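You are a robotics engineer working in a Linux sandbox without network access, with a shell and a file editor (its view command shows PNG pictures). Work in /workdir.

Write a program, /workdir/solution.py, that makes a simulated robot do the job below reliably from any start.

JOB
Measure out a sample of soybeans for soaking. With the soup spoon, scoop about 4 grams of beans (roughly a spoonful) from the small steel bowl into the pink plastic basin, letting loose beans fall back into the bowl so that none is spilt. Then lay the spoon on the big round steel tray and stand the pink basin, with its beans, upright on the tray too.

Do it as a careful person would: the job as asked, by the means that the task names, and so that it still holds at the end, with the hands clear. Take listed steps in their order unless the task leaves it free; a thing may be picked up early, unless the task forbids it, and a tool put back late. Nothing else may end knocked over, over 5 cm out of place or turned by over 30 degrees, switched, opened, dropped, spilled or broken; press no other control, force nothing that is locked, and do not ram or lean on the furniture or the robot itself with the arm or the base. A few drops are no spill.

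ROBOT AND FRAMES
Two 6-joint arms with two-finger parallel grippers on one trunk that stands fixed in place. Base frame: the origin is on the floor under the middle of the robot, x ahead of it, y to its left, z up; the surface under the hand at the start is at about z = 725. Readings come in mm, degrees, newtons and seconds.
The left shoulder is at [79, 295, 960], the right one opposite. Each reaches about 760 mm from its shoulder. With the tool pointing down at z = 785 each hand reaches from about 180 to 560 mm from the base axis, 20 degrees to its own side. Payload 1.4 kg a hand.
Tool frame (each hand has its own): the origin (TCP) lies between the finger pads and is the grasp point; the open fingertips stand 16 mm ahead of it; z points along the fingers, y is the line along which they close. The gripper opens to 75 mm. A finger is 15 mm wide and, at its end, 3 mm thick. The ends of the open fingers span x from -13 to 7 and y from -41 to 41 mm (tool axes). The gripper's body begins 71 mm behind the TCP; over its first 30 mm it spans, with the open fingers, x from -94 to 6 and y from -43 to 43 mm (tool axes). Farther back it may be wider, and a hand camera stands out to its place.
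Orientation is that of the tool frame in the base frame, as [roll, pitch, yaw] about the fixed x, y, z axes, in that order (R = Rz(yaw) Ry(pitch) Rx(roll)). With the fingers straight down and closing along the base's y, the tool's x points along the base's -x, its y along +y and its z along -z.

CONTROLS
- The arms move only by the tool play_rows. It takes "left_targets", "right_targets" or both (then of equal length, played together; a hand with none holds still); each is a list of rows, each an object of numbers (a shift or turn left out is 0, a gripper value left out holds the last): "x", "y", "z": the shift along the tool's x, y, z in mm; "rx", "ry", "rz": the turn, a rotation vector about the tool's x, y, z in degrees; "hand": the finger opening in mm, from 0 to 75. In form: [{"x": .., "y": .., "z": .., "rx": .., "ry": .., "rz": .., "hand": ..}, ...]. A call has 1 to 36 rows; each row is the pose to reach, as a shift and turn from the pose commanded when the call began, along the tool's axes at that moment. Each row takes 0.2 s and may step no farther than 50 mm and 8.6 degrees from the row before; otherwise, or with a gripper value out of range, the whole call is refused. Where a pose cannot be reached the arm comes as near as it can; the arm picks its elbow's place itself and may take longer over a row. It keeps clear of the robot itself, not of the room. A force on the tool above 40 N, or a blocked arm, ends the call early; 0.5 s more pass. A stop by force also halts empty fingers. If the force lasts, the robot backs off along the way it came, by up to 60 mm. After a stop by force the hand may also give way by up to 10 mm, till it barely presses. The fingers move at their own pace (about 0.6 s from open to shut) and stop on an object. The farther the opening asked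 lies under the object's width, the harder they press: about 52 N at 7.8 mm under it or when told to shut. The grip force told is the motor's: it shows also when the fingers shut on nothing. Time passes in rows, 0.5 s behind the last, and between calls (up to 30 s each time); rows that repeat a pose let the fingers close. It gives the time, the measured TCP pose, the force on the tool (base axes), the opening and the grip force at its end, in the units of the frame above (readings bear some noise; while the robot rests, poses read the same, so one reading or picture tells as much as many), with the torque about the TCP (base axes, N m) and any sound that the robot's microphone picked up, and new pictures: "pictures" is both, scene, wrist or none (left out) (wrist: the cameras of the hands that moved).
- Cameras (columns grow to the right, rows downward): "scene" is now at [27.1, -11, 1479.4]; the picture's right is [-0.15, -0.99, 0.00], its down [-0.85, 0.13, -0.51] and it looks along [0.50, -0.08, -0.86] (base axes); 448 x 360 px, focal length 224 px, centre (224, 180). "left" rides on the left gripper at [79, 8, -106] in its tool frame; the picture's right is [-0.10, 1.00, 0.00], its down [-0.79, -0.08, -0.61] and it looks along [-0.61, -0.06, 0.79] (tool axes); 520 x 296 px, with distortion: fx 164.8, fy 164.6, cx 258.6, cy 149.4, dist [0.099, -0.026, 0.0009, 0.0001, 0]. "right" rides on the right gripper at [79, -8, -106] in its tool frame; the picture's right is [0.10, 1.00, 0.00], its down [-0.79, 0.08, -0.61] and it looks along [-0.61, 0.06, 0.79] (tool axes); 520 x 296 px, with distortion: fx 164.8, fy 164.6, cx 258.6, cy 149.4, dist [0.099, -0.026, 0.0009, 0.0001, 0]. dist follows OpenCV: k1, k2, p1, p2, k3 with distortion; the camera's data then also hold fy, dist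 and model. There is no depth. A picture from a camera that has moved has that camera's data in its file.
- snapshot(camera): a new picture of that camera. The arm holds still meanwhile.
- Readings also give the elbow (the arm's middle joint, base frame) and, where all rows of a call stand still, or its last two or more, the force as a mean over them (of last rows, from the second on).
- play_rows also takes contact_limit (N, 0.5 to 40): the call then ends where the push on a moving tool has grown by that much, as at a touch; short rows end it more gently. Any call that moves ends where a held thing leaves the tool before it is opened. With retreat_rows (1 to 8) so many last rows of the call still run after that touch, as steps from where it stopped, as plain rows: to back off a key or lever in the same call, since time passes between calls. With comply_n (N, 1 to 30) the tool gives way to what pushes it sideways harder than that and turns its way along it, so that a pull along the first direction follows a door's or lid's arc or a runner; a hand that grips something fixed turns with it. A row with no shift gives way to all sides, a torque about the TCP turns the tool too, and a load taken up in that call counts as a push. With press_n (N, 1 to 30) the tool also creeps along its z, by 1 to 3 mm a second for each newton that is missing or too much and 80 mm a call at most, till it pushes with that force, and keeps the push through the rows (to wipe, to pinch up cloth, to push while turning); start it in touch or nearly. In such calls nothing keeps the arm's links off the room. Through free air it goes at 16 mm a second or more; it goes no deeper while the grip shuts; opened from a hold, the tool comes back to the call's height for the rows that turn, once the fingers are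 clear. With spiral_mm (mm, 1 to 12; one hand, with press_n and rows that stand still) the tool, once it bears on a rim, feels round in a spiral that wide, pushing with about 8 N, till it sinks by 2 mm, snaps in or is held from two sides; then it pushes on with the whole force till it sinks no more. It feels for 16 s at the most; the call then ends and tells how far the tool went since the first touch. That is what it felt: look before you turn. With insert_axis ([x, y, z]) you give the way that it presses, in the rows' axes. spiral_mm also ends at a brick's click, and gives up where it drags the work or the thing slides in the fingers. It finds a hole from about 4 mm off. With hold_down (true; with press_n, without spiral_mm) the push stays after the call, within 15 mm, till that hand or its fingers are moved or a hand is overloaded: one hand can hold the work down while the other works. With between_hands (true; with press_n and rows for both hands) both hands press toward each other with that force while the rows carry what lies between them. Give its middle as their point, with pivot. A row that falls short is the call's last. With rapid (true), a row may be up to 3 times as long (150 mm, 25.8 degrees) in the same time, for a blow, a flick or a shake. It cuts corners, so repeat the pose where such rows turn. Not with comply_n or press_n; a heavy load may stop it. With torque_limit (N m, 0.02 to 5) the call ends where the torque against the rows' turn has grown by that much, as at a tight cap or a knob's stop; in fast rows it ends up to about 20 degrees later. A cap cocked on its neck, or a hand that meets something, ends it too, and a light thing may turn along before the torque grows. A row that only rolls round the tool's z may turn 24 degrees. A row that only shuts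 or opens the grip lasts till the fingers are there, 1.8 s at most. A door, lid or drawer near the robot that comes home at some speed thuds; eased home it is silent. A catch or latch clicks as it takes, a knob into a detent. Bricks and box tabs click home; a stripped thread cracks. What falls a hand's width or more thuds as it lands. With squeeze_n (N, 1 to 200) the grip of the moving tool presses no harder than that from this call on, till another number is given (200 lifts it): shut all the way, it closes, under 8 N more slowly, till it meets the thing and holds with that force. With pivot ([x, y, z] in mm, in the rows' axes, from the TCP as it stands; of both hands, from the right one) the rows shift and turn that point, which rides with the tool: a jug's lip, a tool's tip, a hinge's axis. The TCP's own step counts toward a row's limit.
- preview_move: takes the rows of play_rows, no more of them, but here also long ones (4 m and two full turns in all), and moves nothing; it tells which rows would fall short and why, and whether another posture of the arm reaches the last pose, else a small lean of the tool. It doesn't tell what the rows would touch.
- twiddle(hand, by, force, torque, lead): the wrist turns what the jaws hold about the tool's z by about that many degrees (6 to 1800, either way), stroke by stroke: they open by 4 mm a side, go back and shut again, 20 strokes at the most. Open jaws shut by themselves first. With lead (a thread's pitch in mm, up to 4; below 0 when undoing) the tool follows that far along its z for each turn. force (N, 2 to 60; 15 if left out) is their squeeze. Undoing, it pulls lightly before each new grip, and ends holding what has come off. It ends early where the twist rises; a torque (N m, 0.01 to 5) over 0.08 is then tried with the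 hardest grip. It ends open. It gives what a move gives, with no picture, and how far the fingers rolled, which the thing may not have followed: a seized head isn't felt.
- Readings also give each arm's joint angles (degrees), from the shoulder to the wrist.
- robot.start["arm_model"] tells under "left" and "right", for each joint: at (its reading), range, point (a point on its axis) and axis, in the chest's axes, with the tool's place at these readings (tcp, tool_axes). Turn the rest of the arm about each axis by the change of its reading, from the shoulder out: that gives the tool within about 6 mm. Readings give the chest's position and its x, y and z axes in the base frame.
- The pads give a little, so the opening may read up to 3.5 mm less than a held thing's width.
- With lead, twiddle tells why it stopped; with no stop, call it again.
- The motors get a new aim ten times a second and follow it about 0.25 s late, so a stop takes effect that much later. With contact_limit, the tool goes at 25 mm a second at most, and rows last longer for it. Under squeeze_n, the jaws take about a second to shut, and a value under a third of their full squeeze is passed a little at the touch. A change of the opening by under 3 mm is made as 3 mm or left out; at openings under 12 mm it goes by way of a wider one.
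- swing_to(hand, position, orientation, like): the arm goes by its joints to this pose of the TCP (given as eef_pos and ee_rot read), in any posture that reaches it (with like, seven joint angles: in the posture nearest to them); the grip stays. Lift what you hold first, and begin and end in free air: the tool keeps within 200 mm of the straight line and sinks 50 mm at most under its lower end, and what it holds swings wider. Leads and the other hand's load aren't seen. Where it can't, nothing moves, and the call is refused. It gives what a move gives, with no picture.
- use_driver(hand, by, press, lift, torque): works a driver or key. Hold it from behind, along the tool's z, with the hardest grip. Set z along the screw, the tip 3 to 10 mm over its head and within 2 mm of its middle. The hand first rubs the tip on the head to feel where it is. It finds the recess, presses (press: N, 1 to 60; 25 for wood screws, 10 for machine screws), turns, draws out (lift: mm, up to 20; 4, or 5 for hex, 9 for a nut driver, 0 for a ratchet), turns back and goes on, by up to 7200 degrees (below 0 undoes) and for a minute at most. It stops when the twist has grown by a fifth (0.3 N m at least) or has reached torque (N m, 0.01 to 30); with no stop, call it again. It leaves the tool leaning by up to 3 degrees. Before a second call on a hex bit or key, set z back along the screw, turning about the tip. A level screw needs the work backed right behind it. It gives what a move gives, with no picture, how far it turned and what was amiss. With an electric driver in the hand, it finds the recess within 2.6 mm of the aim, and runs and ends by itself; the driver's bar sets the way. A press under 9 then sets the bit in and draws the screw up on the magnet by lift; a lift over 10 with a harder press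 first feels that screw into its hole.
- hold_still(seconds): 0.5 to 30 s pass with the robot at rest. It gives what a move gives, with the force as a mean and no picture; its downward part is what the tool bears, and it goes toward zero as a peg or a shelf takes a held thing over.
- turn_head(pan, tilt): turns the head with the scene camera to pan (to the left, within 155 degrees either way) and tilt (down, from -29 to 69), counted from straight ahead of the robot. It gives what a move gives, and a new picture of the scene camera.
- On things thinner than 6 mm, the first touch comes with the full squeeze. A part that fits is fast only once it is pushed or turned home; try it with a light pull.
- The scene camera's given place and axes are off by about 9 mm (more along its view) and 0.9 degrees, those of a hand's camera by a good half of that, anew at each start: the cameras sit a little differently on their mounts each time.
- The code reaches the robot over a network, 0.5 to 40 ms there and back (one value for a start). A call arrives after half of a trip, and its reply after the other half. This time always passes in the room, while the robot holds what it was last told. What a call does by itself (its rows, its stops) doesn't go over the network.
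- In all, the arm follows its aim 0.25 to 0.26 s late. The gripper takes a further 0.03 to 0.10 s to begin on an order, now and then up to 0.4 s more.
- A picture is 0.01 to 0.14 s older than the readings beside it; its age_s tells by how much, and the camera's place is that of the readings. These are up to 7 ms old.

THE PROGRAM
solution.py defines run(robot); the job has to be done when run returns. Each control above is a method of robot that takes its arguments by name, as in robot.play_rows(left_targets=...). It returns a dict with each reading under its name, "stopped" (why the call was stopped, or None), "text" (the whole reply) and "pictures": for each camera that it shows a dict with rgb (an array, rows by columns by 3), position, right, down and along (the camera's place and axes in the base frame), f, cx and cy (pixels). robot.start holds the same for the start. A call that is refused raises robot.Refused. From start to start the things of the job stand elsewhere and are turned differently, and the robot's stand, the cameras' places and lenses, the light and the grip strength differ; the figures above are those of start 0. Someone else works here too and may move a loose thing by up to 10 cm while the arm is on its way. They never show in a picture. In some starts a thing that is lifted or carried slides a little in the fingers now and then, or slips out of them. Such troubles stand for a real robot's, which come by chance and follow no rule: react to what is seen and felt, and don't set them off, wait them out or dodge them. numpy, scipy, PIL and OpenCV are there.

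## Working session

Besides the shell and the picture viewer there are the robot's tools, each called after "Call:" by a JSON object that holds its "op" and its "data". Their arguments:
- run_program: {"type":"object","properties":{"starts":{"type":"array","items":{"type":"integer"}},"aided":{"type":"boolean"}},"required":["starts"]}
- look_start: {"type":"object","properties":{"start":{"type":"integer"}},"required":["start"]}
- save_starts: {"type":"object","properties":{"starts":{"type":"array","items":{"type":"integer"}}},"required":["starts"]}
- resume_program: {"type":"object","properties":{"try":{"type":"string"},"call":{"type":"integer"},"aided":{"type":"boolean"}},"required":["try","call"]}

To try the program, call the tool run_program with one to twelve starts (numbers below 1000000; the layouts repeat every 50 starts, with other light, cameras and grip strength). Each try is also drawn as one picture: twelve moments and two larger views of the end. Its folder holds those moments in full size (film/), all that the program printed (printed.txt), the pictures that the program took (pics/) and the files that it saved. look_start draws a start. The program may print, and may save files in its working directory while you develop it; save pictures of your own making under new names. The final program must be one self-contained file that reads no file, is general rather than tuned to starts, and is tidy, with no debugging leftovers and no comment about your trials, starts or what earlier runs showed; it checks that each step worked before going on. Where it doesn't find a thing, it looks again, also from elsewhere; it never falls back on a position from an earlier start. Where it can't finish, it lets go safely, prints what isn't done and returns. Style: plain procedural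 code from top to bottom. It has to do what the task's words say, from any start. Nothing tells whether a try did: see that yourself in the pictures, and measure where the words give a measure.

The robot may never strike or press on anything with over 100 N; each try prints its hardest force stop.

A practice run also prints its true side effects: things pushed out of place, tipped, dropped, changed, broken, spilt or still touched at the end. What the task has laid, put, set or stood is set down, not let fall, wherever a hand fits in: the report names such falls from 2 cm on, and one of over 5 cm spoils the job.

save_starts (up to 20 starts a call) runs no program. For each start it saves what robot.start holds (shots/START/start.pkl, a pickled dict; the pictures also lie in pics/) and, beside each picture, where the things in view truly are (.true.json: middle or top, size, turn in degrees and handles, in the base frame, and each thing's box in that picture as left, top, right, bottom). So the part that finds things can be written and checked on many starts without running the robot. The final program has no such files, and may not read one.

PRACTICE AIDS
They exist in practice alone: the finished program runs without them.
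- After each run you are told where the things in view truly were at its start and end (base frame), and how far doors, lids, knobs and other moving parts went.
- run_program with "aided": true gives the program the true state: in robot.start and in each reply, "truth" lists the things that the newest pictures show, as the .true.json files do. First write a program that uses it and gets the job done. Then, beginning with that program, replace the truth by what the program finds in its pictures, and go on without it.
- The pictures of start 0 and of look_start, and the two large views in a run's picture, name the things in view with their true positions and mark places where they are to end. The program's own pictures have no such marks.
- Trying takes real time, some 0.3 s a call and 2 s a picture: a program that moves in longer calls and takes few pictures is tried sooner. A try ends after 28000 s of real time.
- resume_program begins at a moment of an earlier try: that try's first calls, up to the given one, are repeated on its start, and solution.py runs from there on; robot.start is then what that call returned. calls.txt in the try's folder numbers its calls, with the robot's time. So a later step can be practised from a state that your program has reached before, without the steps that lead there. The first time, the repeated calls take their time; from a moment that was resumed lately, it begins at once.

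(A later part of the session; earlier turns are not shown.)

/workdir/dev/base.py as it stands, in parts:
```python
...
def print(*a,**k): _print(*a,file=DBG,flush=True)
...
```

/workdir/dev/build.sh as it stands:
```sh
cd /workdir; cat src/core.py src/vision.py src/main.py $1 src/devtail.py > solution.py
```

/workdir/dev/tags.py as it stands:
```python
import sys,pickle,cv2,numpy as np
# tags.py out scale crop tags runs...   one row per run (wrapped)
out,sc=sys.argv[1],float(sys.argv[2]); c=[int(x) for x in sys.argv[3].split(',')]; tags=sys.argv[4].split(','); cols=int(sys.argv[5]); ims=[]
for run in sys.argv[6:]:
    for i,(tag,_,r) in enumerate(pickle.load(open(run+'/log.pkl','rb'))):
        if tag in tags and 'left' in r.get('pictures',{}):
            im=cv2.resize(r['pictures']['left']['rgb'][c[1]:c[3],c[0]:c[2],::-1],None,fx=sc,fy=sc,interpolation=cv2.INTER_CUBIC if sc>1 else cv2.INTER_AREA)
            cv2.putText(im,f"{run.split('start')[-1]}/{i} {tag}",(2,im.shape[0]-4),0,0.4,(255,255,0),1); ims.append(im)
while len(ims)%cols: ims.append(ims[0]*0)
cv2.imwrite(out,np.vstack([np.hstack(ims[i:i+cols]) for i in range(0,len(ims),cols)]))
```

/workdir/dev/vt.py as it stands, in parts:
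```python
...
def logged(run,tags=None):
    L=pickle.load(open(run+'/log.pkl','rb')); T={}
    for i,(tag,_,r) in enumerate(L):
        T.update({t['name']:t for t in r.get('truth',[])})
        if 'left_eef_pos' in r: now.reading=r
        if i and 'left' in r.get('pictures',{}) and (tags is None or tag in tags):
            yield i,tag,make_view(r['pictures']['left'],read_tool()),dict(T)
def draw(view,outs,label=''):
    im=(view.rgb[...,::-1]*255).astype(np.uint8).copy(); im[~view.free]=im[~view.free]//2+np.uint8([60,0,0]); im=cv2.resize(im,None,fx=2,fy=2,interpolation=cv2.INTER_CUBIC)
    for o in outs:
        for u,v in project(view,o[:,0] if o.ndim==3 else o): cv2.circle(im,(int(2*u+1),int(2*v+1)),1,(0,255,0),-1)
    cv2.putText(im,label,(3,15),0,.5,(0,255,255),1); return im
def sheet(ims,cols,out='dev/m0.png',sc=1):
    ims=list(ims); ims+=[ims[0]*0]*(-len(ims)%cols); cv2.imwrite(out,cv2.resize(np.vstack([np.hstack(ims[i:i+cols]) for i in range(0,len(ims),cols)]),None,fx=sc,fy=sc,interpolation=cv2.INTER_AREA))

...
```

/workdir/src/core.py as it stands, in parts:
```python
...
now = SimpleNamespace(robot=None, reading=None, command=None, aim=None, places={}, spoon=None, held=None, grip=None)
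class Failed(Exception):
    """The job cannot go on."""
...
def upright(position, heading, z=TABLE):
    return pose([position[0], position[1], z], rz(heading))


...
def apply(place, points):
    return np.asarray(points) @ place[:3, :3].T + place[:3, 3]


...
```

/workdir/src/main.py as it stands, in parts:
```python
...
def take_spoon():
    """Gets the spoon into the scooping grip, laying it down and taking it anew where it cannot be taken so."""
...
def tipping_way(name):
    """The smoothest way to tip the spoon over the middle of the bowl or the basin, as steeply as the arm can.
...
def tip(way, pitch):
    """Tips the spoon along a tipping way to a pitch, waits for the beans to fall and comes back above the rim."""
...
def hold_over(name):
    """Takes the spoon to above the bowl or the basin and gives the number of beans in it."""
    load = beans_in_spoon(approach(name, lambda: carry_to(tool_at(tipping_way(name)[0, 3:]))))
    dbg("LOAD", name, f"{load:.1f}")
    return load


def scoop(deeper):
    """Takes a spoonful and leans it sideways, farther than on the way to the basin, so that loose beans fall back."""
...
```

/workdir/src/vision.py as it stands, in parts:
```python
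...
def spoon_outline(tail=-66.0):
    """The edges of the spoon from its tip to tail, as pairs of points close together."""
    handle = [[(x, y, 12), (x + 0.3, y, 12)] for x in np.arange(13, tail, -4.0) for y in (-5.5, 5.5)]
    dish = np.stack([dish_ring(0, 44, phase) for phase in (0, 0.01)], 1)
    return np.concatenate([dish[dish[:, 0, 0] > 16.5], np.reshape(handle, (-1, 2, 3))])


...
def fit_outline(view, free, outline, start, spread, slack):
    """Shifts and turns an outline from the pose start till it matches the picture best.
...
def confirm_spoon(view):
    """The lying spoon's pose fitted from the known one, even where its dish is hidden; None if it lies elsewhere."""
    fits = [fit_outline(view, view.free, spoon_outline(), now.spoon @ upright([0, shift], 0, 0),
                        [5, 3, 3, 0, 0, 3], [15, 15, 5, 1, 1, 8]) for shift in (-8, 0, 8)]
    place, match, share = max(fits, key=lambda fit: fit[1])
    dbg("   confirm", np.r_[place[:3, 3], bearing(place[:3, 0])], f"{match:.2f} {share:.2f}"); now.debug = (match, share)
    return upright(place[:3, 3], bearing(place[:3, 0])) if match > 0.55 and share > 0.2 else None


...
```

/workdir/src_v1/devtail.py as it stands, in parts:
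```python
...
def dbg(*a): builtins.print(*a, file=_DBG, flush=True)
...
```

View /workdir/dev/m1.png

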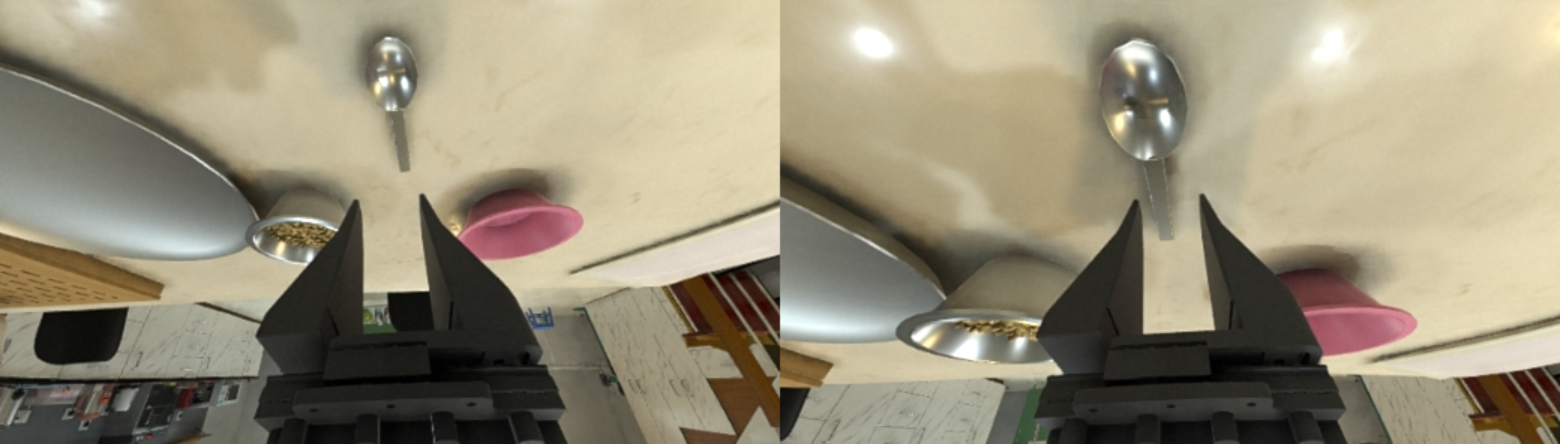

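```bash
cd /workdir; grep "confirm" runs/02[4-7]*/dbg.txt | awk '$(NF-1)<0.47{print}' ; cat dev/vt.py | head -30
```

```text
runs/024_start30/dbg.txt:   confirm [ 434.1  -57.6  722.3 -178.6] 0.33 1.00
runs/024_start30/dbg.txt:   confirm [443.  -56.4 720.2 179.1] 0.33 1.00
runs/024_start30/dbg.txt:   confirm [382.3 -87.9 722.1  27.2] 0.23 1.00
runs/024_start30/dbg.txt:   confirm [ 428.7  -58.   721.  -177.1] 0.33 1.00
runs/024_start30/dbg.txt:   confirm [ 435.7  -58.2  720.5 -178.7] 0.33 1.00
runs/024_start30/dbg.txt:   confirm [ 434.4  -56.2  723.7 -179.9] 0.35 0.94
runs/024_start30/dbg.txt:   confirm [443.8 -57.3 720.1 178.7] 0.33 1.00
runs/024_start30/dbg.txt:   confirm [444.4 -56.  722.5 178. ] 0.35 1.00
runs/024_start30/dbg.txt:   confirm [ 433.7  -56.9  723.  -179.2] 0.38 0.86
runs/024_start30/dbg.txt:   confirm [445.7 -57.5 717.7 178.6] 0.34 1.00
runs/026_start17/dbg.txt:   confirm [ 331.9  104.4  724.1 -121.8] 0.19 0.97
runs/027_start115/dbg.txt:   confirm [349.  258.8 725.3  31.4] 0.13 1.00
runs/027_start129/dbg.txt:   confirm [293.8 182.6 724.5 -21. ] 0.11 0.69
runs/027_start148/dbg.txt:   confirm [316.3 208.9 728.3 176.3] 0.14 0.90
import pickle,json,glob,sys,time
exec(open('src/core.py').read()); 
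exec(open('src/vision.py').read())
np.set_printoptions(precision=1, suppress=True, linewidth=170)
def dbg(*a): pass
NAMES=dict(bowl="steel bowl", basin="plastic basin", tray="round tray")
def shots(s):
    st=pickle.load(open(f'shots/{s}/start.pkl','rb')); T={}
    for c in ('scene','left','right'):
        for t in json.load(open(f'shots/{s}/pics/000_{c}.true.json'))['things']: T[t['name']]=t
    return st,T
def logged(run,tags=None):
    L=pickle.load(open(run+'/log.pkl','rb')); T={}
    for i,(tag,_,r) in enumerate(L):
        T.update({t['name']:t for t in r.get('truth',[])})
        if 'left_eef_pos' in r: now.reading=r
        if i and 'left' in r.get('pictures',{}) and (tags is None or tag in tags):
            yield i,tag,make_view(r['pictures']['left'],read_tool()),dict(T)
def draw(view,outs,label=''):
    im=(view.rgb[...,::-1]*255).astype(np.uint8).copy(); im[~view.free]=im[~view.free]//2+np.uint8([60,0,0]); im=cv2.resize(im,None,fx=2,fy=2,interpolation=cv2.INTER_CUBIC)
    for o in outs:
        for u,v in project(view,o[:,0] if o.ndim==3 else o): cv2.circle(im,(int(2*u+1),int(2*v+1)),1,(0,255,0),-1)
    cv2.putText(im,label,(3,15),0,.5,(0,255,255),1); return im
def sheet(ims,cols,out='dev/m0.png',sc=1):
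    ims=list(ims); ims+=[ims[0]*0]*(-len(ims)%cols); cv2.imwrite(out,cv2.resize(np.vstack([np.hstack(ims[i:i+cols]) for i in range(0,len(ims),cols)]),None,fx=sc,fy=sc,interpolation=cv2.INTER_AREA))

def places(T): now.places={k:np.array([*T[n]['centre'][:2],725.]) for k,n in NAMES.items()}
def scene(run):
    L=pickle.load(open(run+'/log.pkl','rb')); T={}
    for _,_,r in L: T.update({t['name']:t for t in r.get('truth',[])})
```

```bash
cd /workdir; cat > dev/v9.py <<'E'
exec(open('dev/vt.py').read())
ims=[]
for run,idx in (('runs/027_start106',[11,17]),('runs/027_start148',None),('runs/027_start146',None)):
    k=0
    for i,tag,v,T in logged(run,['near']):
        if idx and i not in idx: continue
        k+=1
        if k>2: break
        t=T['soup spoon']; now.spoon=upright(t['centre'],t['yaw']-90)
        fits=[fit_outline(v, v.free, spoon_outline(), now.spoon @ upright([0, s], 0, 0),[8, 5, 3, 0, 0, 3], [25, 25, 5, 1, 1, 8]) for s in (-8,0,8)]
        p,m,s=max(fits,key=lambda f:f[1])
        f2=fit_outline(v,v.free,spoon_outline(),p,[3,3,4,3,3,2],[25,25,15,8,8,8])
        print(run,i,p[:3,3],m,s,f2[1],Rotation.from_matrix(p[:3,:3].T@f2[0][:3,:3]).as_rotvec(degrees=True))
        im=draw(v,[apply(p,spoon_outline())],f'{m:.2f}')
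        ims.append(cv2.resize(im[0:400,340:680],None,fx=1.4,fy=1.4))
sheet(ims,3)
E
python3 -W ignore dev/v9.py
```

```text
runs/027_start106 11 [387.1 128.  723. ] 0.51726705 0.98881173 0.5204338 [ 0.5 -0.8  0. ]
runs/027_start106 17 [388.9 130.4 721. ] 0.5347133 1.0 0.5415931 [-0.5 -0.8 -0.1]
runs/027_start148 11 [311.2 251.1 716.7] 0.67772865 0.6745274 0.6944923 [-3.7  1.6 -0.7]
runs/027_start148 19 [312.5 255.3 718.8] 0.54462487 1.0 0.57443655 [-1.3 -3.2 -0.3]
runs/027_start146 11 [355.9 217.8 727.4] 0.5384368 0.72646606 0.56126004 [ 1.  -2.2  0.2]
runs/027_start146 17 [354.2 218.  729.5] 0.5720501 0.7202932 0.5882765 [ 1.2 -2.3 -0.2]
```

View /workdir/dev/m0.png

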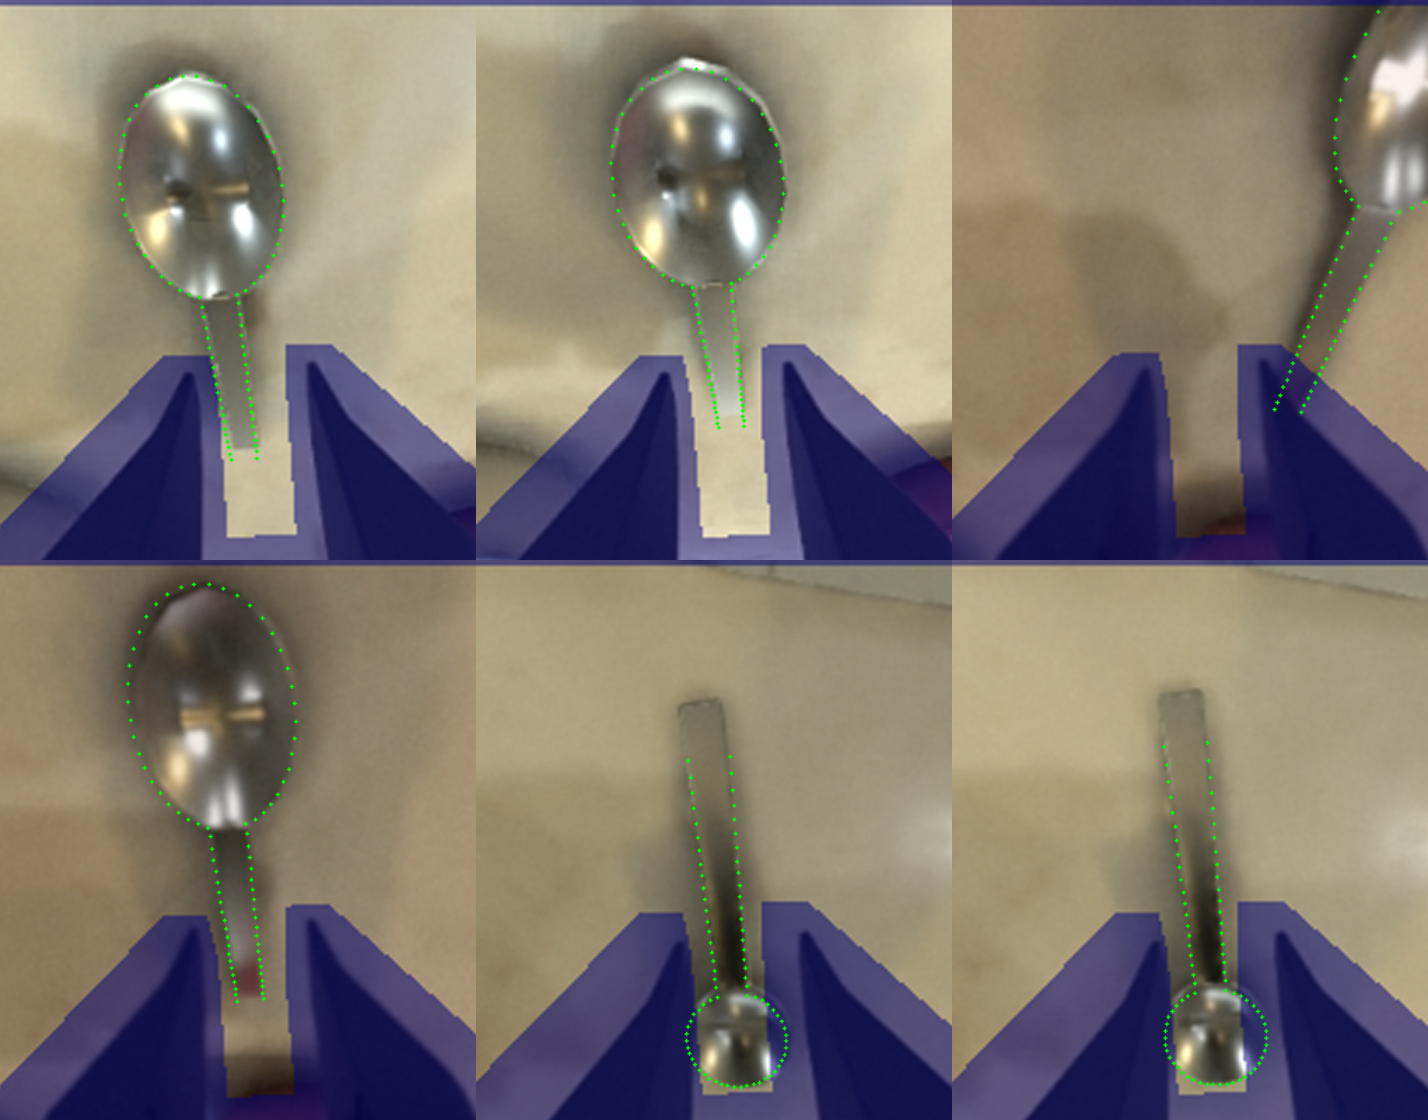

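```bash
cd /workdir; sed -i 's/if match > 0.55 and share > 0.2 else None/if match > 0.42 and share > 0.2 else None/' src/vision.py; python3 dev/tags.py dev/m0.png 2.2 190,0,350,170 tip120,tip116 5 runs/027_start133 runs/027_start146
```

```text
(no output)
```

View /workdir/dev/m0.png

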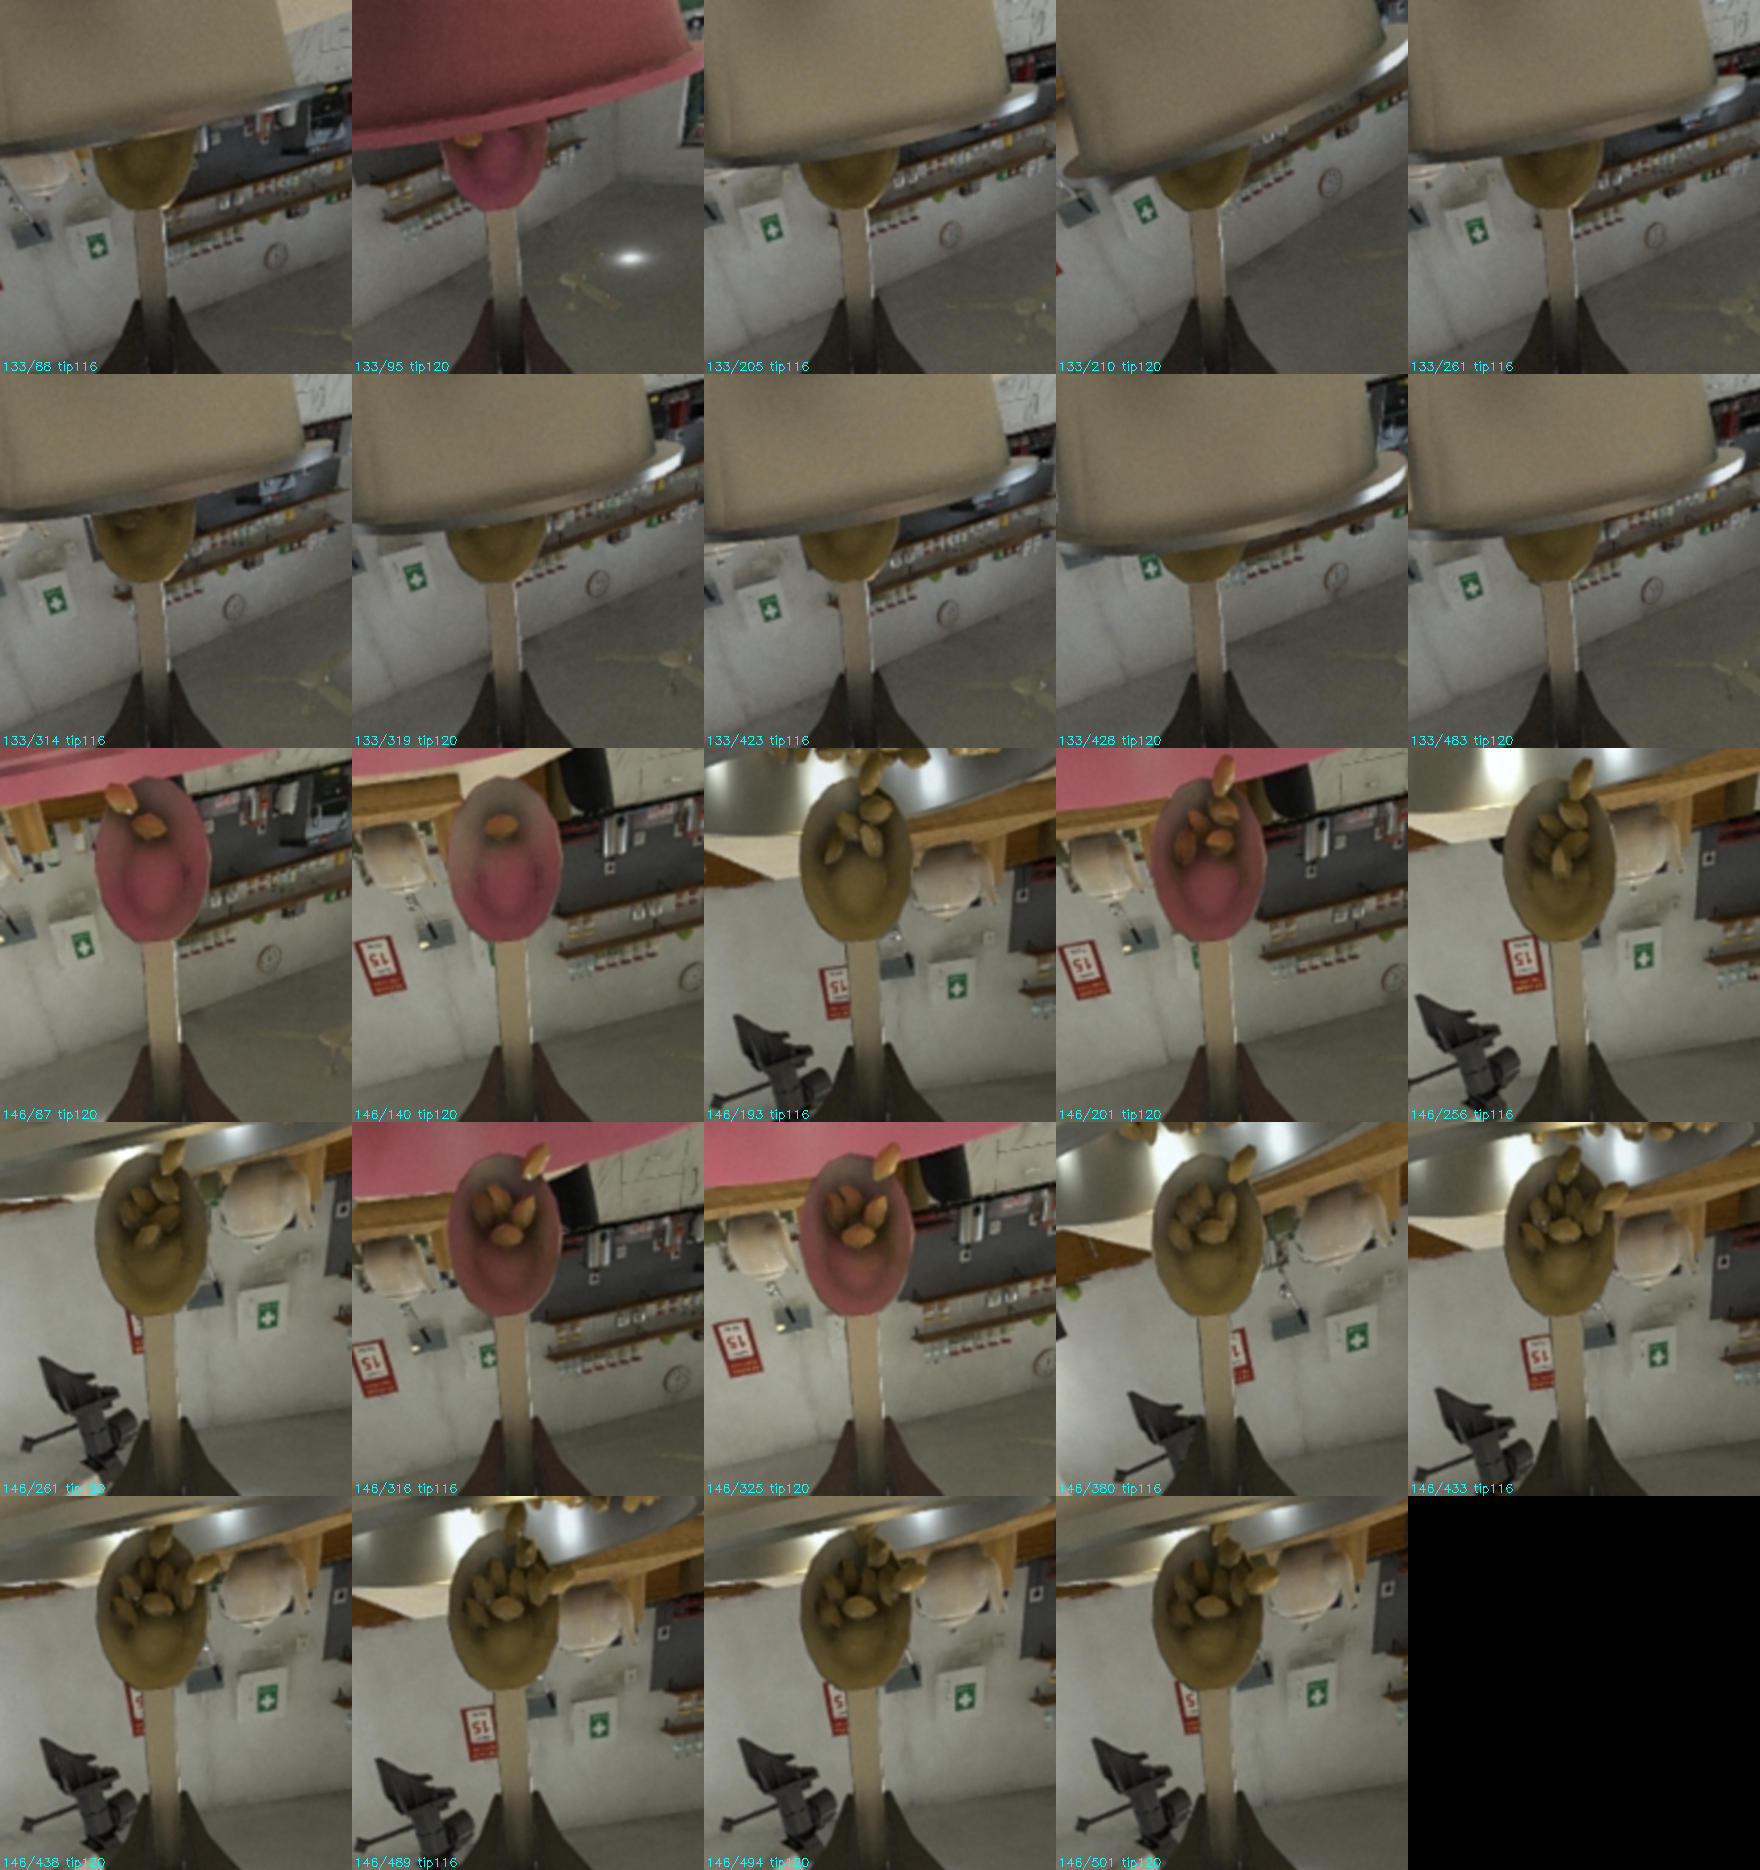

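```bash
cd /workdir; cat > dev/x1.py <<'E'


def measure_out():
    take_spoon()
    for up in (14, 11, 11, 8, 8, 8, 5, 5, 5, 8):
        scoop(-up)
        a = hold_over("bowl")
        tip(tipping_way("bowl"), 120)
        b = hold_over("bowl")
        dbg("EXP", up, f"{a:.1f} {b:.1f}", now.reading["time_s"])
    raise Failed("exp")

def give_up(): pass
E
sh dev/build.sh dev/x1.py
```

```text
(no output)
```

Call:
{"op": "run_program", "data": {"starts": [109,114,106,133], "aided": true}}

```text
start 109: the program ran to its end; ended at 305 s after 148 calls; force stops 0; side effects: spoon is still touched; picture: runs/028_start109/film.png
truly, at the start (base frame, mm): soup spoon middle [339.0, 129.0, 731.0], turned -10.0 degrees; steel bowl middle [494.0, 45.0, 755.0], turned -18.0 degrees; plastic basin middle [674.0, 188.0, 751.0], turned 156.0 degrees; round tray middle [460.0, -228.0, 735.0], turned 90.0 degrees
truly, at the end (base frame, mm): soup spoon middle [458.0, 22.0, 833.0], turned 128.0 degrees; steel bowl middle [494.0, 45.0, 755.0], turned -18.0 degrees; plastic basin middle [674.0, 188.0, 751.0], turned 156.0 degrees; round tray middle [460.0, -228.0, 735.0], turned 90.0 degrees; tea cup middle [501.0, -669.0, 781.0], turned 90.0 degrees
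Not done: measuring out the beans, laying the spoon on the tray, standing the basin on the tray, checking the tray (exp).

start 114: the program ran to its end; ended at 307 s after 151 calls; force stops 0; side effects: spoon is still touched; picture: runs/028_start114/film.png
truly, at the start (base frame, mm): soup spoon middle [340.0, 294.0, 731.0], turned -21.0 degrees; steel bowl middle [420.0, 0.0, 755.0], turned 90.0 degrees; plastic basin middle [515.0, 163.0, 751.0], turned 167.0 degrees; round tray middle [360.0, -228.0, 735.0], turned 90.0 degrees
truly, at the end (base frame, mm): soup spoon middle [382.0, -21.0, 827.0], turned 119.0 degrees; steel bowl middle [420.0, 0.0, 755.0], turned 90.0 degrees; plastic basin middle [515.0, 163.0, 751.0], turned 167.0 degrees; round tray middle [360.0, -228.0, 735.0], turned 90.0 degrees; tea cup middle [401.0, -669.0, 781.0], turned 90.0 degrees; tea tray middle [515.0, -600.0, 742.0], turned 87.0 degrees; tea cup middle [408.0, -745.0, 781.0], turned 90.0 degrees
Not done: measuring out the beans, laying the spoon on the tray, standing the basin on the tray, checking the tray (exp).

start 106: the program ran to its end; ended at 336 s after 186 calls; force stops 0; side effects: spoon is still touched; picture: runs/028_start106/film.png
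truly, at the start (base frame, mm): soup spoon middle [392.0, 126.0, 731.0], turned -85.0 degrees; steel bowl middle [520.0, 0.0, 755.0], turned 90.0 degrees; plastic basin middle [557.0, 275.0, 751.0], turned 164.0 degrees; round tray middle [460.0, -228.0, 735.0], turned 90.0 degrees
truly, at the end (base frame, mm): soup spoon middle [489.0, -28.0, 830.0], turned 139.0 degrees; steel bowl middle [520.0, 0.0, 755.0], turned 90.0 degrees; plastic basin middle [557.0, 275.0, 751.0], turned 164.0 degrees; round tray middle [460.0, -228.0, 735.0], turned 90.0 degrees; tea cup middle [501.0, -669.0, 781.0], turned 90.0 degrees
Not done: measuring out the beans, laying the spoon on the tray, standing the basin on the tray, checking the tray (exp).

start 133: the program ran to its end; ended at 326 s after 177 calls; force stops 0; side effects: spoon is still touched; picture: runs/028_start133/film.png
truly, at the start (base frame, mm): soup spoon middle [371.0, 143.0, 731.0], turned 47.0 degrees; steel bowl middle [583.0, 70.0, 755.0], turned -175.0 degrees; plastic basin middle [529.0, 337.0, 751.0], turned 160.0 degrees; round tray middle [460.0, -178.0, 735.0], turned 90.0 degrees
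truly, at the end (base frame, mm): soup spoon middle [547.0, 48.0, 826.0], turned 123.0 degrees; steel bowl middle [583.0, 70.0, 755.0], turned -175.0 degrees; plastic basin middle [529.0, 337.0, 751.0], turned 160.0 degrees; round tray middle [460.0, -178.0, 735.0], turned 90.0 degrees; tea cup middle [502.0, -619.0, 781.0], turned 90.0 degrees; tea cup middle [508.0, -695.0, 781.0], turned 90.0 degrees
Not done: measuring out the beans, laying the spoon on the tray, standing the basin on the tray, checking the tray (exp).
```

```bash
cd /workdir; for d in runs/028*; do echo $d; grep EXP $d/dbg.txt | awk '{printf "%s: %s->%s | ", $2,$3,$4} END{print ""}'; grep "round bowl" $d/dbg.txt | awk '{print $3,$4,$5,$6}' | tr -d '[]' | awk '{printf "%s ", $3} END{print ""}'; done; python3 dev/tags.py dev/m0.png 1.0 180,0,360,170 "at bowl" 15 runs/028_start109 runs/028_start114 runs/028_start106 runs/028_start133
```

```text
runs/028_start106
14: 3.1->0.0 | 11: 0.0->0.0 | 11: 1.0->0.0 | 8: 0.0->0.0 | 8: 2.8->0.0 | 8: 5.9->1.1 | 5: 4.7->1.1 | 5: 4.4->1.0 | 5: 4.6->1.0 | 8: 5.6->1.1 | 
725. 725. 725. 721.5 721.8 722.4 722.6 721.5 722.6 722.9 721.8 722.4 721.6 722.2 722.4 721.4 721.9 722.5 721.3 721.3 722.5 721.2 721.6 722.4 721.1 722.1 722.5 721.8 721. 722.7 721.3 721.7 722.4 
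runs/028_start109
14: 4.7->0.0 | 11: 1.2->0.0 | 11: 1.2->0.0 | 8: 1.4->0.0 | 8: 10.7->1.1 | 8: 6.5->0.0 | 5: 4.0->0.0 | 5: 6.9->2.4 | 5: 8.8->0.1 | 8: 5.9->0.1 | 
725. 708.6 708.5 714.8 712.7 712.2 712.9 712. 712.2 712.3 710.8 711.9 712.6 712.2 712.5 712.4 712.2 713.3 712.1 712.3 712.4 713.6 712.7 712.7 713.4 712.6 712.2 712.1 713.1 713. 713.3 713.1 712.6 712.6 
runs/028_start114
14: 2.5->1.1 | 11: 5.6->0.0 | 11: 4.7->0.1 | 8: 2.2->0.1 | 8: 2.2->0.0 | 8: 4.8->0.0 | 5: 11.4->4.0 | 5: 7.5->2.1 | 5: 13.9->1.9 | 8: 8.6->3.3 | 
725. 713.2 713.3 714.3 714.2 713.5 714. 714.2 712.7 713.8 714.3 713.4 713.8 714.2 713.7 714.3 713.3 713.1 713.8 714.1 713.4 713.8 714.1 713.4 713.1 714. 713.6 714.5 714.1 713.3 714.4 
runs/028_start133
14: 8.6->4.5 | 11: 11.0->4.1 | 11: 11.0->4.4 | 8: 13.1->3.8 | 8: 15.0->4.1 | 8: 14.0->1.3 | 5: 15.3->7.5 | 5: 15.4->6.8 | 5: 13.9->6.4 | 8: 12.0->6.4 | 
725. 718.8 723.9 726.6 713.6 715.5 714.3 714.1 714. 714.1 713. 714.6 715.3 714.2 715. 715. 714.3 714.1 715.9 714.2 714.4 715.3 713.9 714.3 715.2 713.8 714.1 715.6 714.6 713.9 714.6 714.1 714.9 716.5 
```

```bash
cd /workdir; cat > dev/v10.py <<'E'
import pickle,cv2,numpy as np,sys
rows=[]
for run in sys.argv[1:]:
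    L=pickle.load(open(run+'/log.pkl','rb')); pics=[(i,t,r['pictures']['left']['rgb']) for i,(t,_,r) in enumerate(L) if 'left' in r.get('pictures',{})]
    a,b=[],[]
    for k,(i,t,im) in enumerate(pics):
        if t.startswith('tip'):
            for row,j in ((a,k-1),(b,k+1)):
                row.append(cv2.resize(pics[j][2][20:120,220:310,::-1],None,fx=1.9,fy=1.9,interpolation=cv2.INTER_CUBIC))
    rows+=[np.hstack((x+[x[0]*0]*10)[:10]) for x in (a,b)]
cv2.imwrite('dev/m0.png',np.vstack(rows))
E
python3 dev/v10.py runs/028_start109 runs/028_start114 runs/028_start106 runs/028_start133
```

```text
(no output)
```

View /workdir/dev/m0.png

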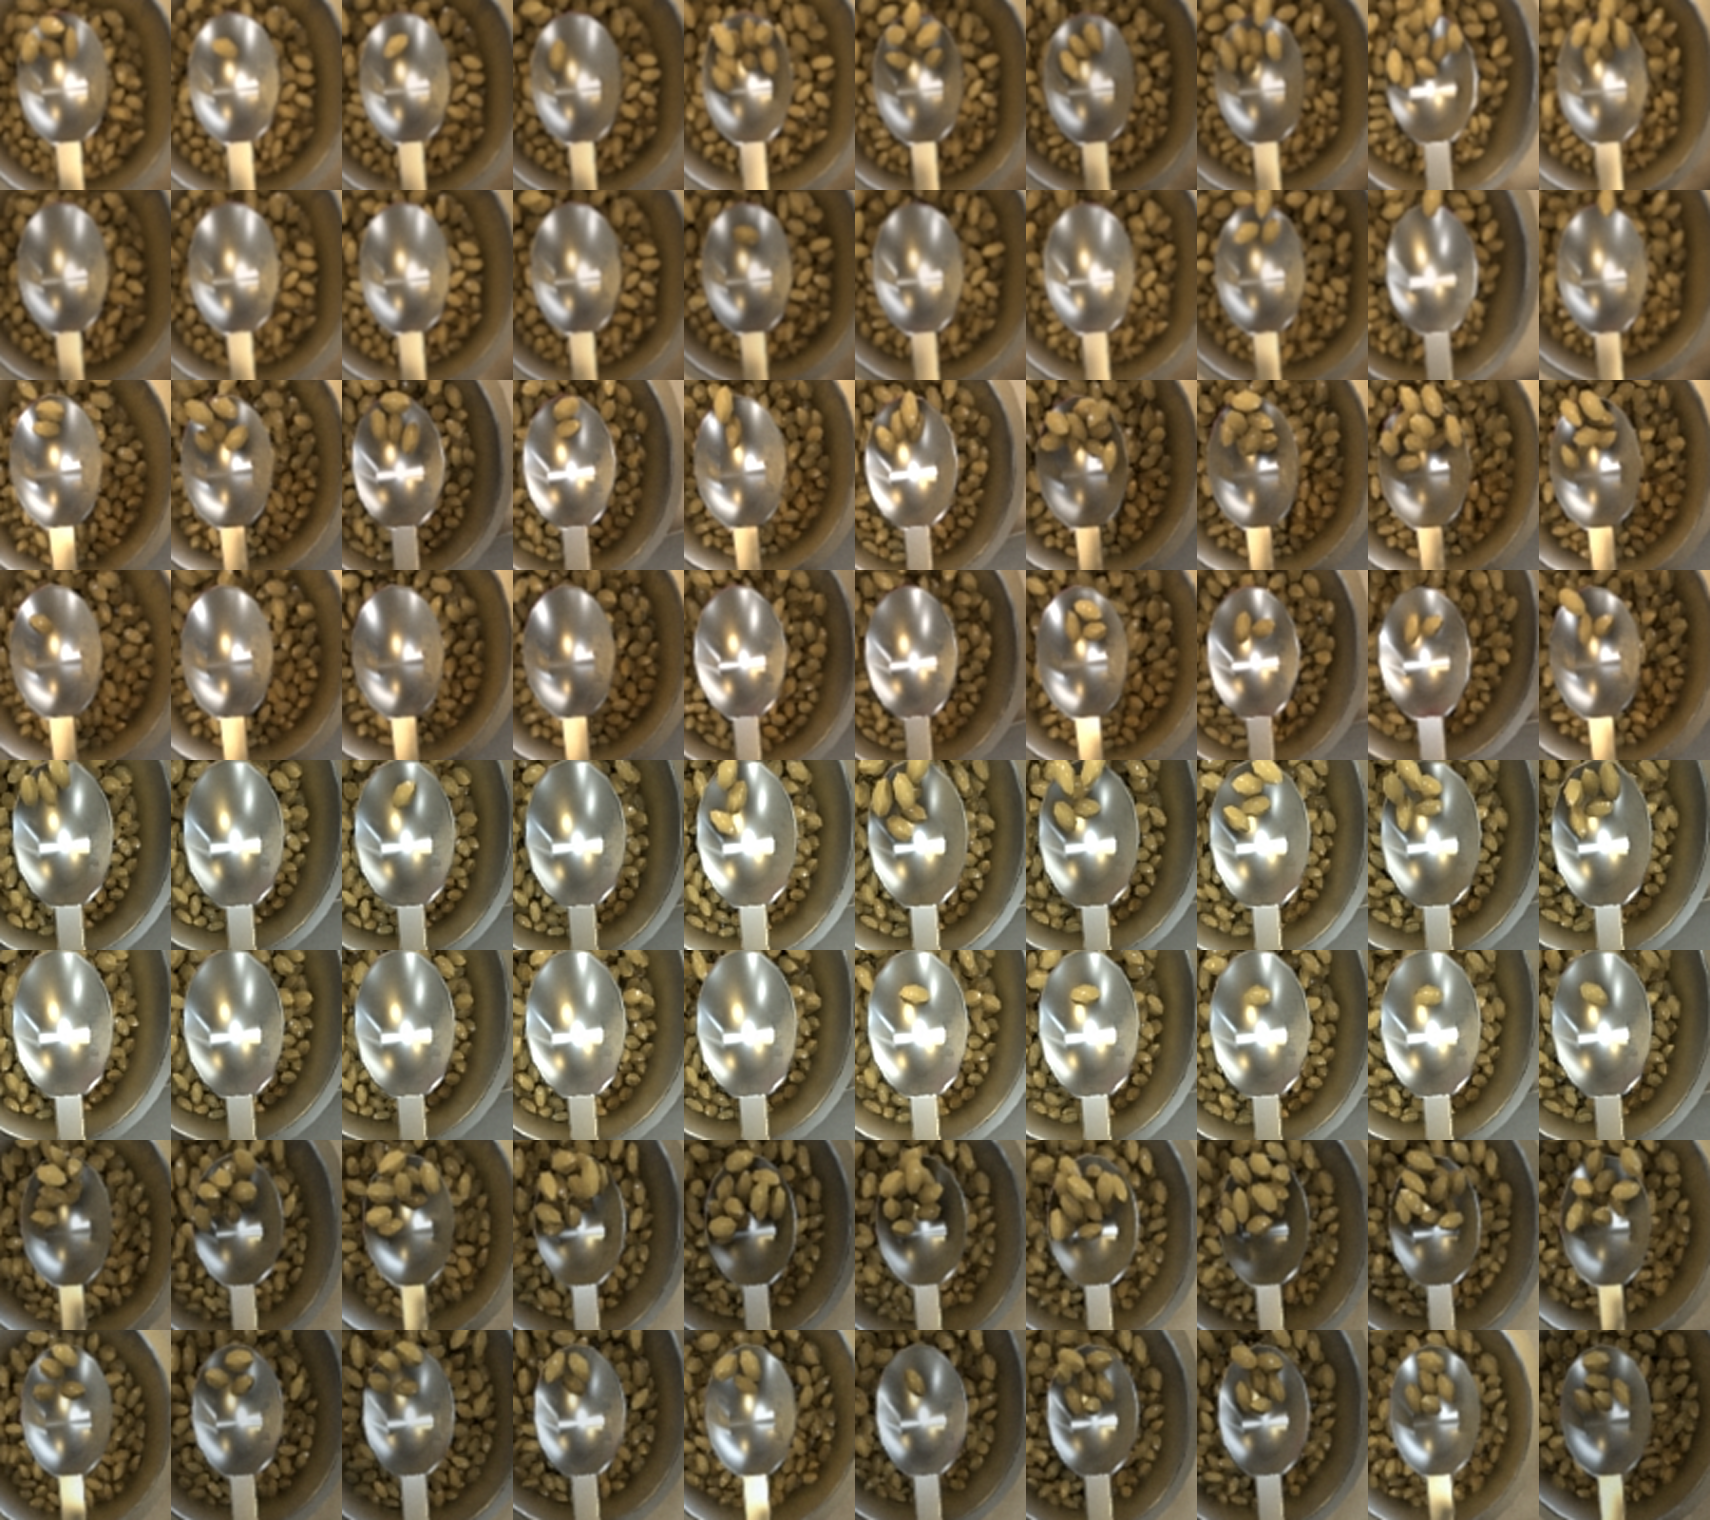

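```bash
cd /workdir; grep -v "   want" runs/027_start129/dbg.txt | tail -52 | cut -c1-220 | head -40
```

```text
[26] snapshot lifted t=None p=None F=None w=None
SPOT [340. 100. 725.] -105.0
[27] play_rows lifted t=27.7 p=[341.9, 110.9, 818.5] F=[-0.3, 0.3, -1.5] w=11.0
[28] play_rows lay t=28.9 p=[341.5, 111.0, 760.4] F=[0.5, -0.7, 0.6] w=11.0
[29] play_rows lay t=29.8 p=[340.9, 111.5, 746.7] F=[0.0, -1.1, 2.6] w=11.0
[30] play_rows lay t=30.5 p=[340.9, 111.0, 743.8] F=[-2.9, 1.9, 4.1] w=11.0
[31] play_rows lay t=31.3 p=[342.0, 111.9, 739.7] F=[-1.1, 0.2, 8.4] w=11.0
[32] play_rows lay t=32.6 p=[346.5, 110.9, 739.8] F=[-0.1, 0.5, 5.9] w=29.8
[33] play_rows lay t=34.0 p=[341.9, 109.9, 814.7] F=[-1.7, 1.7, -2.0] w=30.0
[34] play_rows hover t=39.7 p=[357.7, 177.2, 829.8] F=[4.6, -2.0, -1.0] w=34.0
[35] snapshot hover t=None p=None F=None w=None
   spoon [ 330.1   75.6  727.5 -103.3] 0.66
GRIP [-25.    0.   18.9] 0.0 102.85008370963638
[36] play_rows near t=41.3 p=[334.2, 98.2, 823.8] F=[5.3, 0.1, -1.2] w=34.0
[37] play_rows near t=42.5 p=[333.9, 99.3, 766.1] F=[-0.3, -1.2, 2.6] w=34.0
[38] snapshot near t=None p=None F=None w=None
   round bowl [524.2   4.7 721.6] 0.10 0.64 0.29
   confirm [ 336.5   89.4  733.2 -104.5] 0.68 0.90
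[39] play_rows grasp t=43.6 p=[343.7, 114.0, 762.0] F=[-3.7, -0.6, 1.6] w=34.0
[40] play_rows grasp t=44.5 p=[343.8, 112.4, 748.7] F=[-2.6, -0.4, 2.7] w=34.0
[41] play_rows grasp t=45.2 p=[341.8, 114.6, 743.2] F=[2.1, -0.4, 2.4] w=34.0
[42] play_rows grasp t=46.0 p=[341.5, 113.0, 743.1] F=[-4.8, 3.1, 7.7] w=34.0
[43] play_rows grasp t=47.3 p=[342.6, 111.4, 741.9] F=[-3.9, 1.6, 5.3] w=11.0
[44] play_rows grasp t=48.9 p=[344.1, 115.5, 823.9] F=[0.1, -0.6, -2.2] w=11.0
[45] snapshot lifted t=None p=None F=None w=None
   grip [2.4 2.5 0.9] [-0.  -6.  -0.6] 0.76 0.87
   round bowl [518.8  -1.1 710.6] 0.40 0.51 1.00
[46] play_rows lifted t=55.6 p=[572.5, 213.1, 842.2] F=[-11.3, 3.2, -1.0] w=11.0
[47] play_rows lifted t=56.4 p=[572.5, 213.6, 842.5] F=[-2.6, 1.2, -0.3] w=11.0
[48] snapshot at basin t=None p=None F=None w=None
   grip [-1.2 -1.   0.9] [ 0.  -0.2  0.8] 0.71 0.87
   round basin [665.4 180.4 709.8] 0.43 0.82 0.69
COVER 0.0
STROKE 73 -10
[49] play_rows at basin t=59.5 p=[471.8, -34.7, 823.7] F=[3.0, -1.7, 0.4] w=11.0
[50] snapshot at bowl t=None p=None F=None w=None
   grip [-0.6  0.2  0.4] [ 0.   0.4 -0.5] 0.73 0.84
   round tray [ 441.4 -175.8  725.1] 0.32 0.48 0.57
   round bowl [522.5  22.2 719.7] 0.32 0.63 0.54
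   round basin [483.6   3.4 717.1] 0.00 0.10 0.64
```

```bash
cd /workdir; grep -B32 -A8 "^RECOVER" runs/027_start138/dbg.txt | cut -c1-330
```

```text
   want [316.5 283.7 823. ] off [-0.7  2.   1.1]
[18] snapshot lifted t=None p=None F=None w=None
SPOT [340. 275. 725.] -59.99999999999999
[19] play_rows lifted t=18.7 p=[334.8, 284.4, 819.5] F=[1.5, 1.1, -0.8] w=10.7
   want [335.  283.7 821. ] off [-0.2  0.7 -1.5]
[20] play_rows lay t=19.9 p=[333.0, 289.2, 765.3] F=[-0.5, 0.0, 7.2] w=10.7
   want [335.  283.7 761. ] off [-2.   5.5  4.3]
[21] play_rows lay t=20.8 p=[332.2, 288.6, 751.7] F=[-2.2, 1.3, 6.1] w=10.7
   want [335.  283.7 747. ] off [-2.8  4.9  4.7]
[22] play_rows lay t=22.5 p=[332.1, 289.8, 752.5] F=[1.4, -0.2, -0.1] w=30.0
[23] play_rows lay t=23.9 p=[335.8, 285.7, 825.7] F=[0.4, 0.4, -2.5] w=30.0
   want [335.  283.7 827. ] off [ 0.8  2.  -1.3]
[24] play_rows hover t=29.6 p=[300.2, 343.4, 832.8] F=[1.7, 2.0, -1.1] w=33.7
   want [300.1 344.1 833.3] off [ 0.1 -0.7 -0.5]
[25] snapshot hover t=None p=None F=None w=None
   spoon [327.9 280.5 721.7 -59.8] 0.65
GRIP [-25.    0.   18.9] 0.0 34.71994263898921
[26] play_rows near t=31.0 p=[315.1, 301.1, 823.9] F=[2.2, 3.5, -3.4] w=33.7
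   want [315.3 302.2 823.9] off [-0.2 -1.1  0. ]
[27] play_rows near t=32.1 p=[311.1, 301.0, 765.2] F=[0.8, 0.1, 2.8] w=33.7
   want [315.3 302.2 767.9] off [-4.2 -1.2 -2.7]
[28] snapshot near t=None p=None F=None w=None
   round basin [466.3 257.3 728.3] 0.25 0.36 0.32
   confirm [332.1 278.8 718.5 -59.3] 0.74 1.00
[29] play_rows grasp t=33.1 p=[319.4, 300.6, 761.6] F=[-2.6, -0.3, 3.4] w=33.7
   want [319.3 300.3 763.9] off [ 0.1  0.3 -2.3]
[30] play_rows grasp t=34.0 p=[319.2, 300.8, 747.6] F=[-1.9, -0.9, 3.9] w=33.7
   want [319.3 300.3 749.9] off [-0.1  0.5 -2.3]
[31] play_rows grasp t=34.8 p=[315.6, 299.6, 741.0] F=[0.2, 0.0, 2.6] w=33.7
   want [319.3 300.3 742.9] off [-3.7 -0.7 -1.9]
[32] play_rows grasp t=35.7 p=[316.7, 299.7, 736.2] F=[0.6, 0.0, 0.1] w=33.7 STOP stopped in row 1 (left hand): the force on the tool passed its limit at 40 N (the readings are from after the stop); the commanded pose is now the measured one
   TEXT ['stops so far: 1, the hardest at 40 N', 'stopped in row 1 (left hand): the force on the tool passed its limit at 40 N (the readings are from after the stop); the commanded pose is now the measured one']
RECOVER stopped in row 1 (left hand): the force on the tool passed its limit at 40 N (the readings are from after the stop); the commanded pose is now the measured one
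[33] play_rows recover t=37.5 p=[317.8, 300.0, 856.2] F=[-0.5, 0.1, -2.5] w=33.7
   want [316.7 299.7 855. ] off [1.1 0.3 1.2]
[34] play_rows survey t=40.8 p=[250.3, 478.4, 960.0] F=[-2.3, -3.2, -2.5] w=33.7
   want [250. 480. 960.] off [ 0.3 -1.6  0. ]
[35] snapshot survey t=None p=None F=None w=None
   round tray [ 424.1 -120.8  725. ] 0.81 0.80 1.00
   round bowl [489.6 109.  725. ] 0.73 0.75 1.00
   round basin [542.4 290.8 725. ] 0.95 0.88 1.00
```

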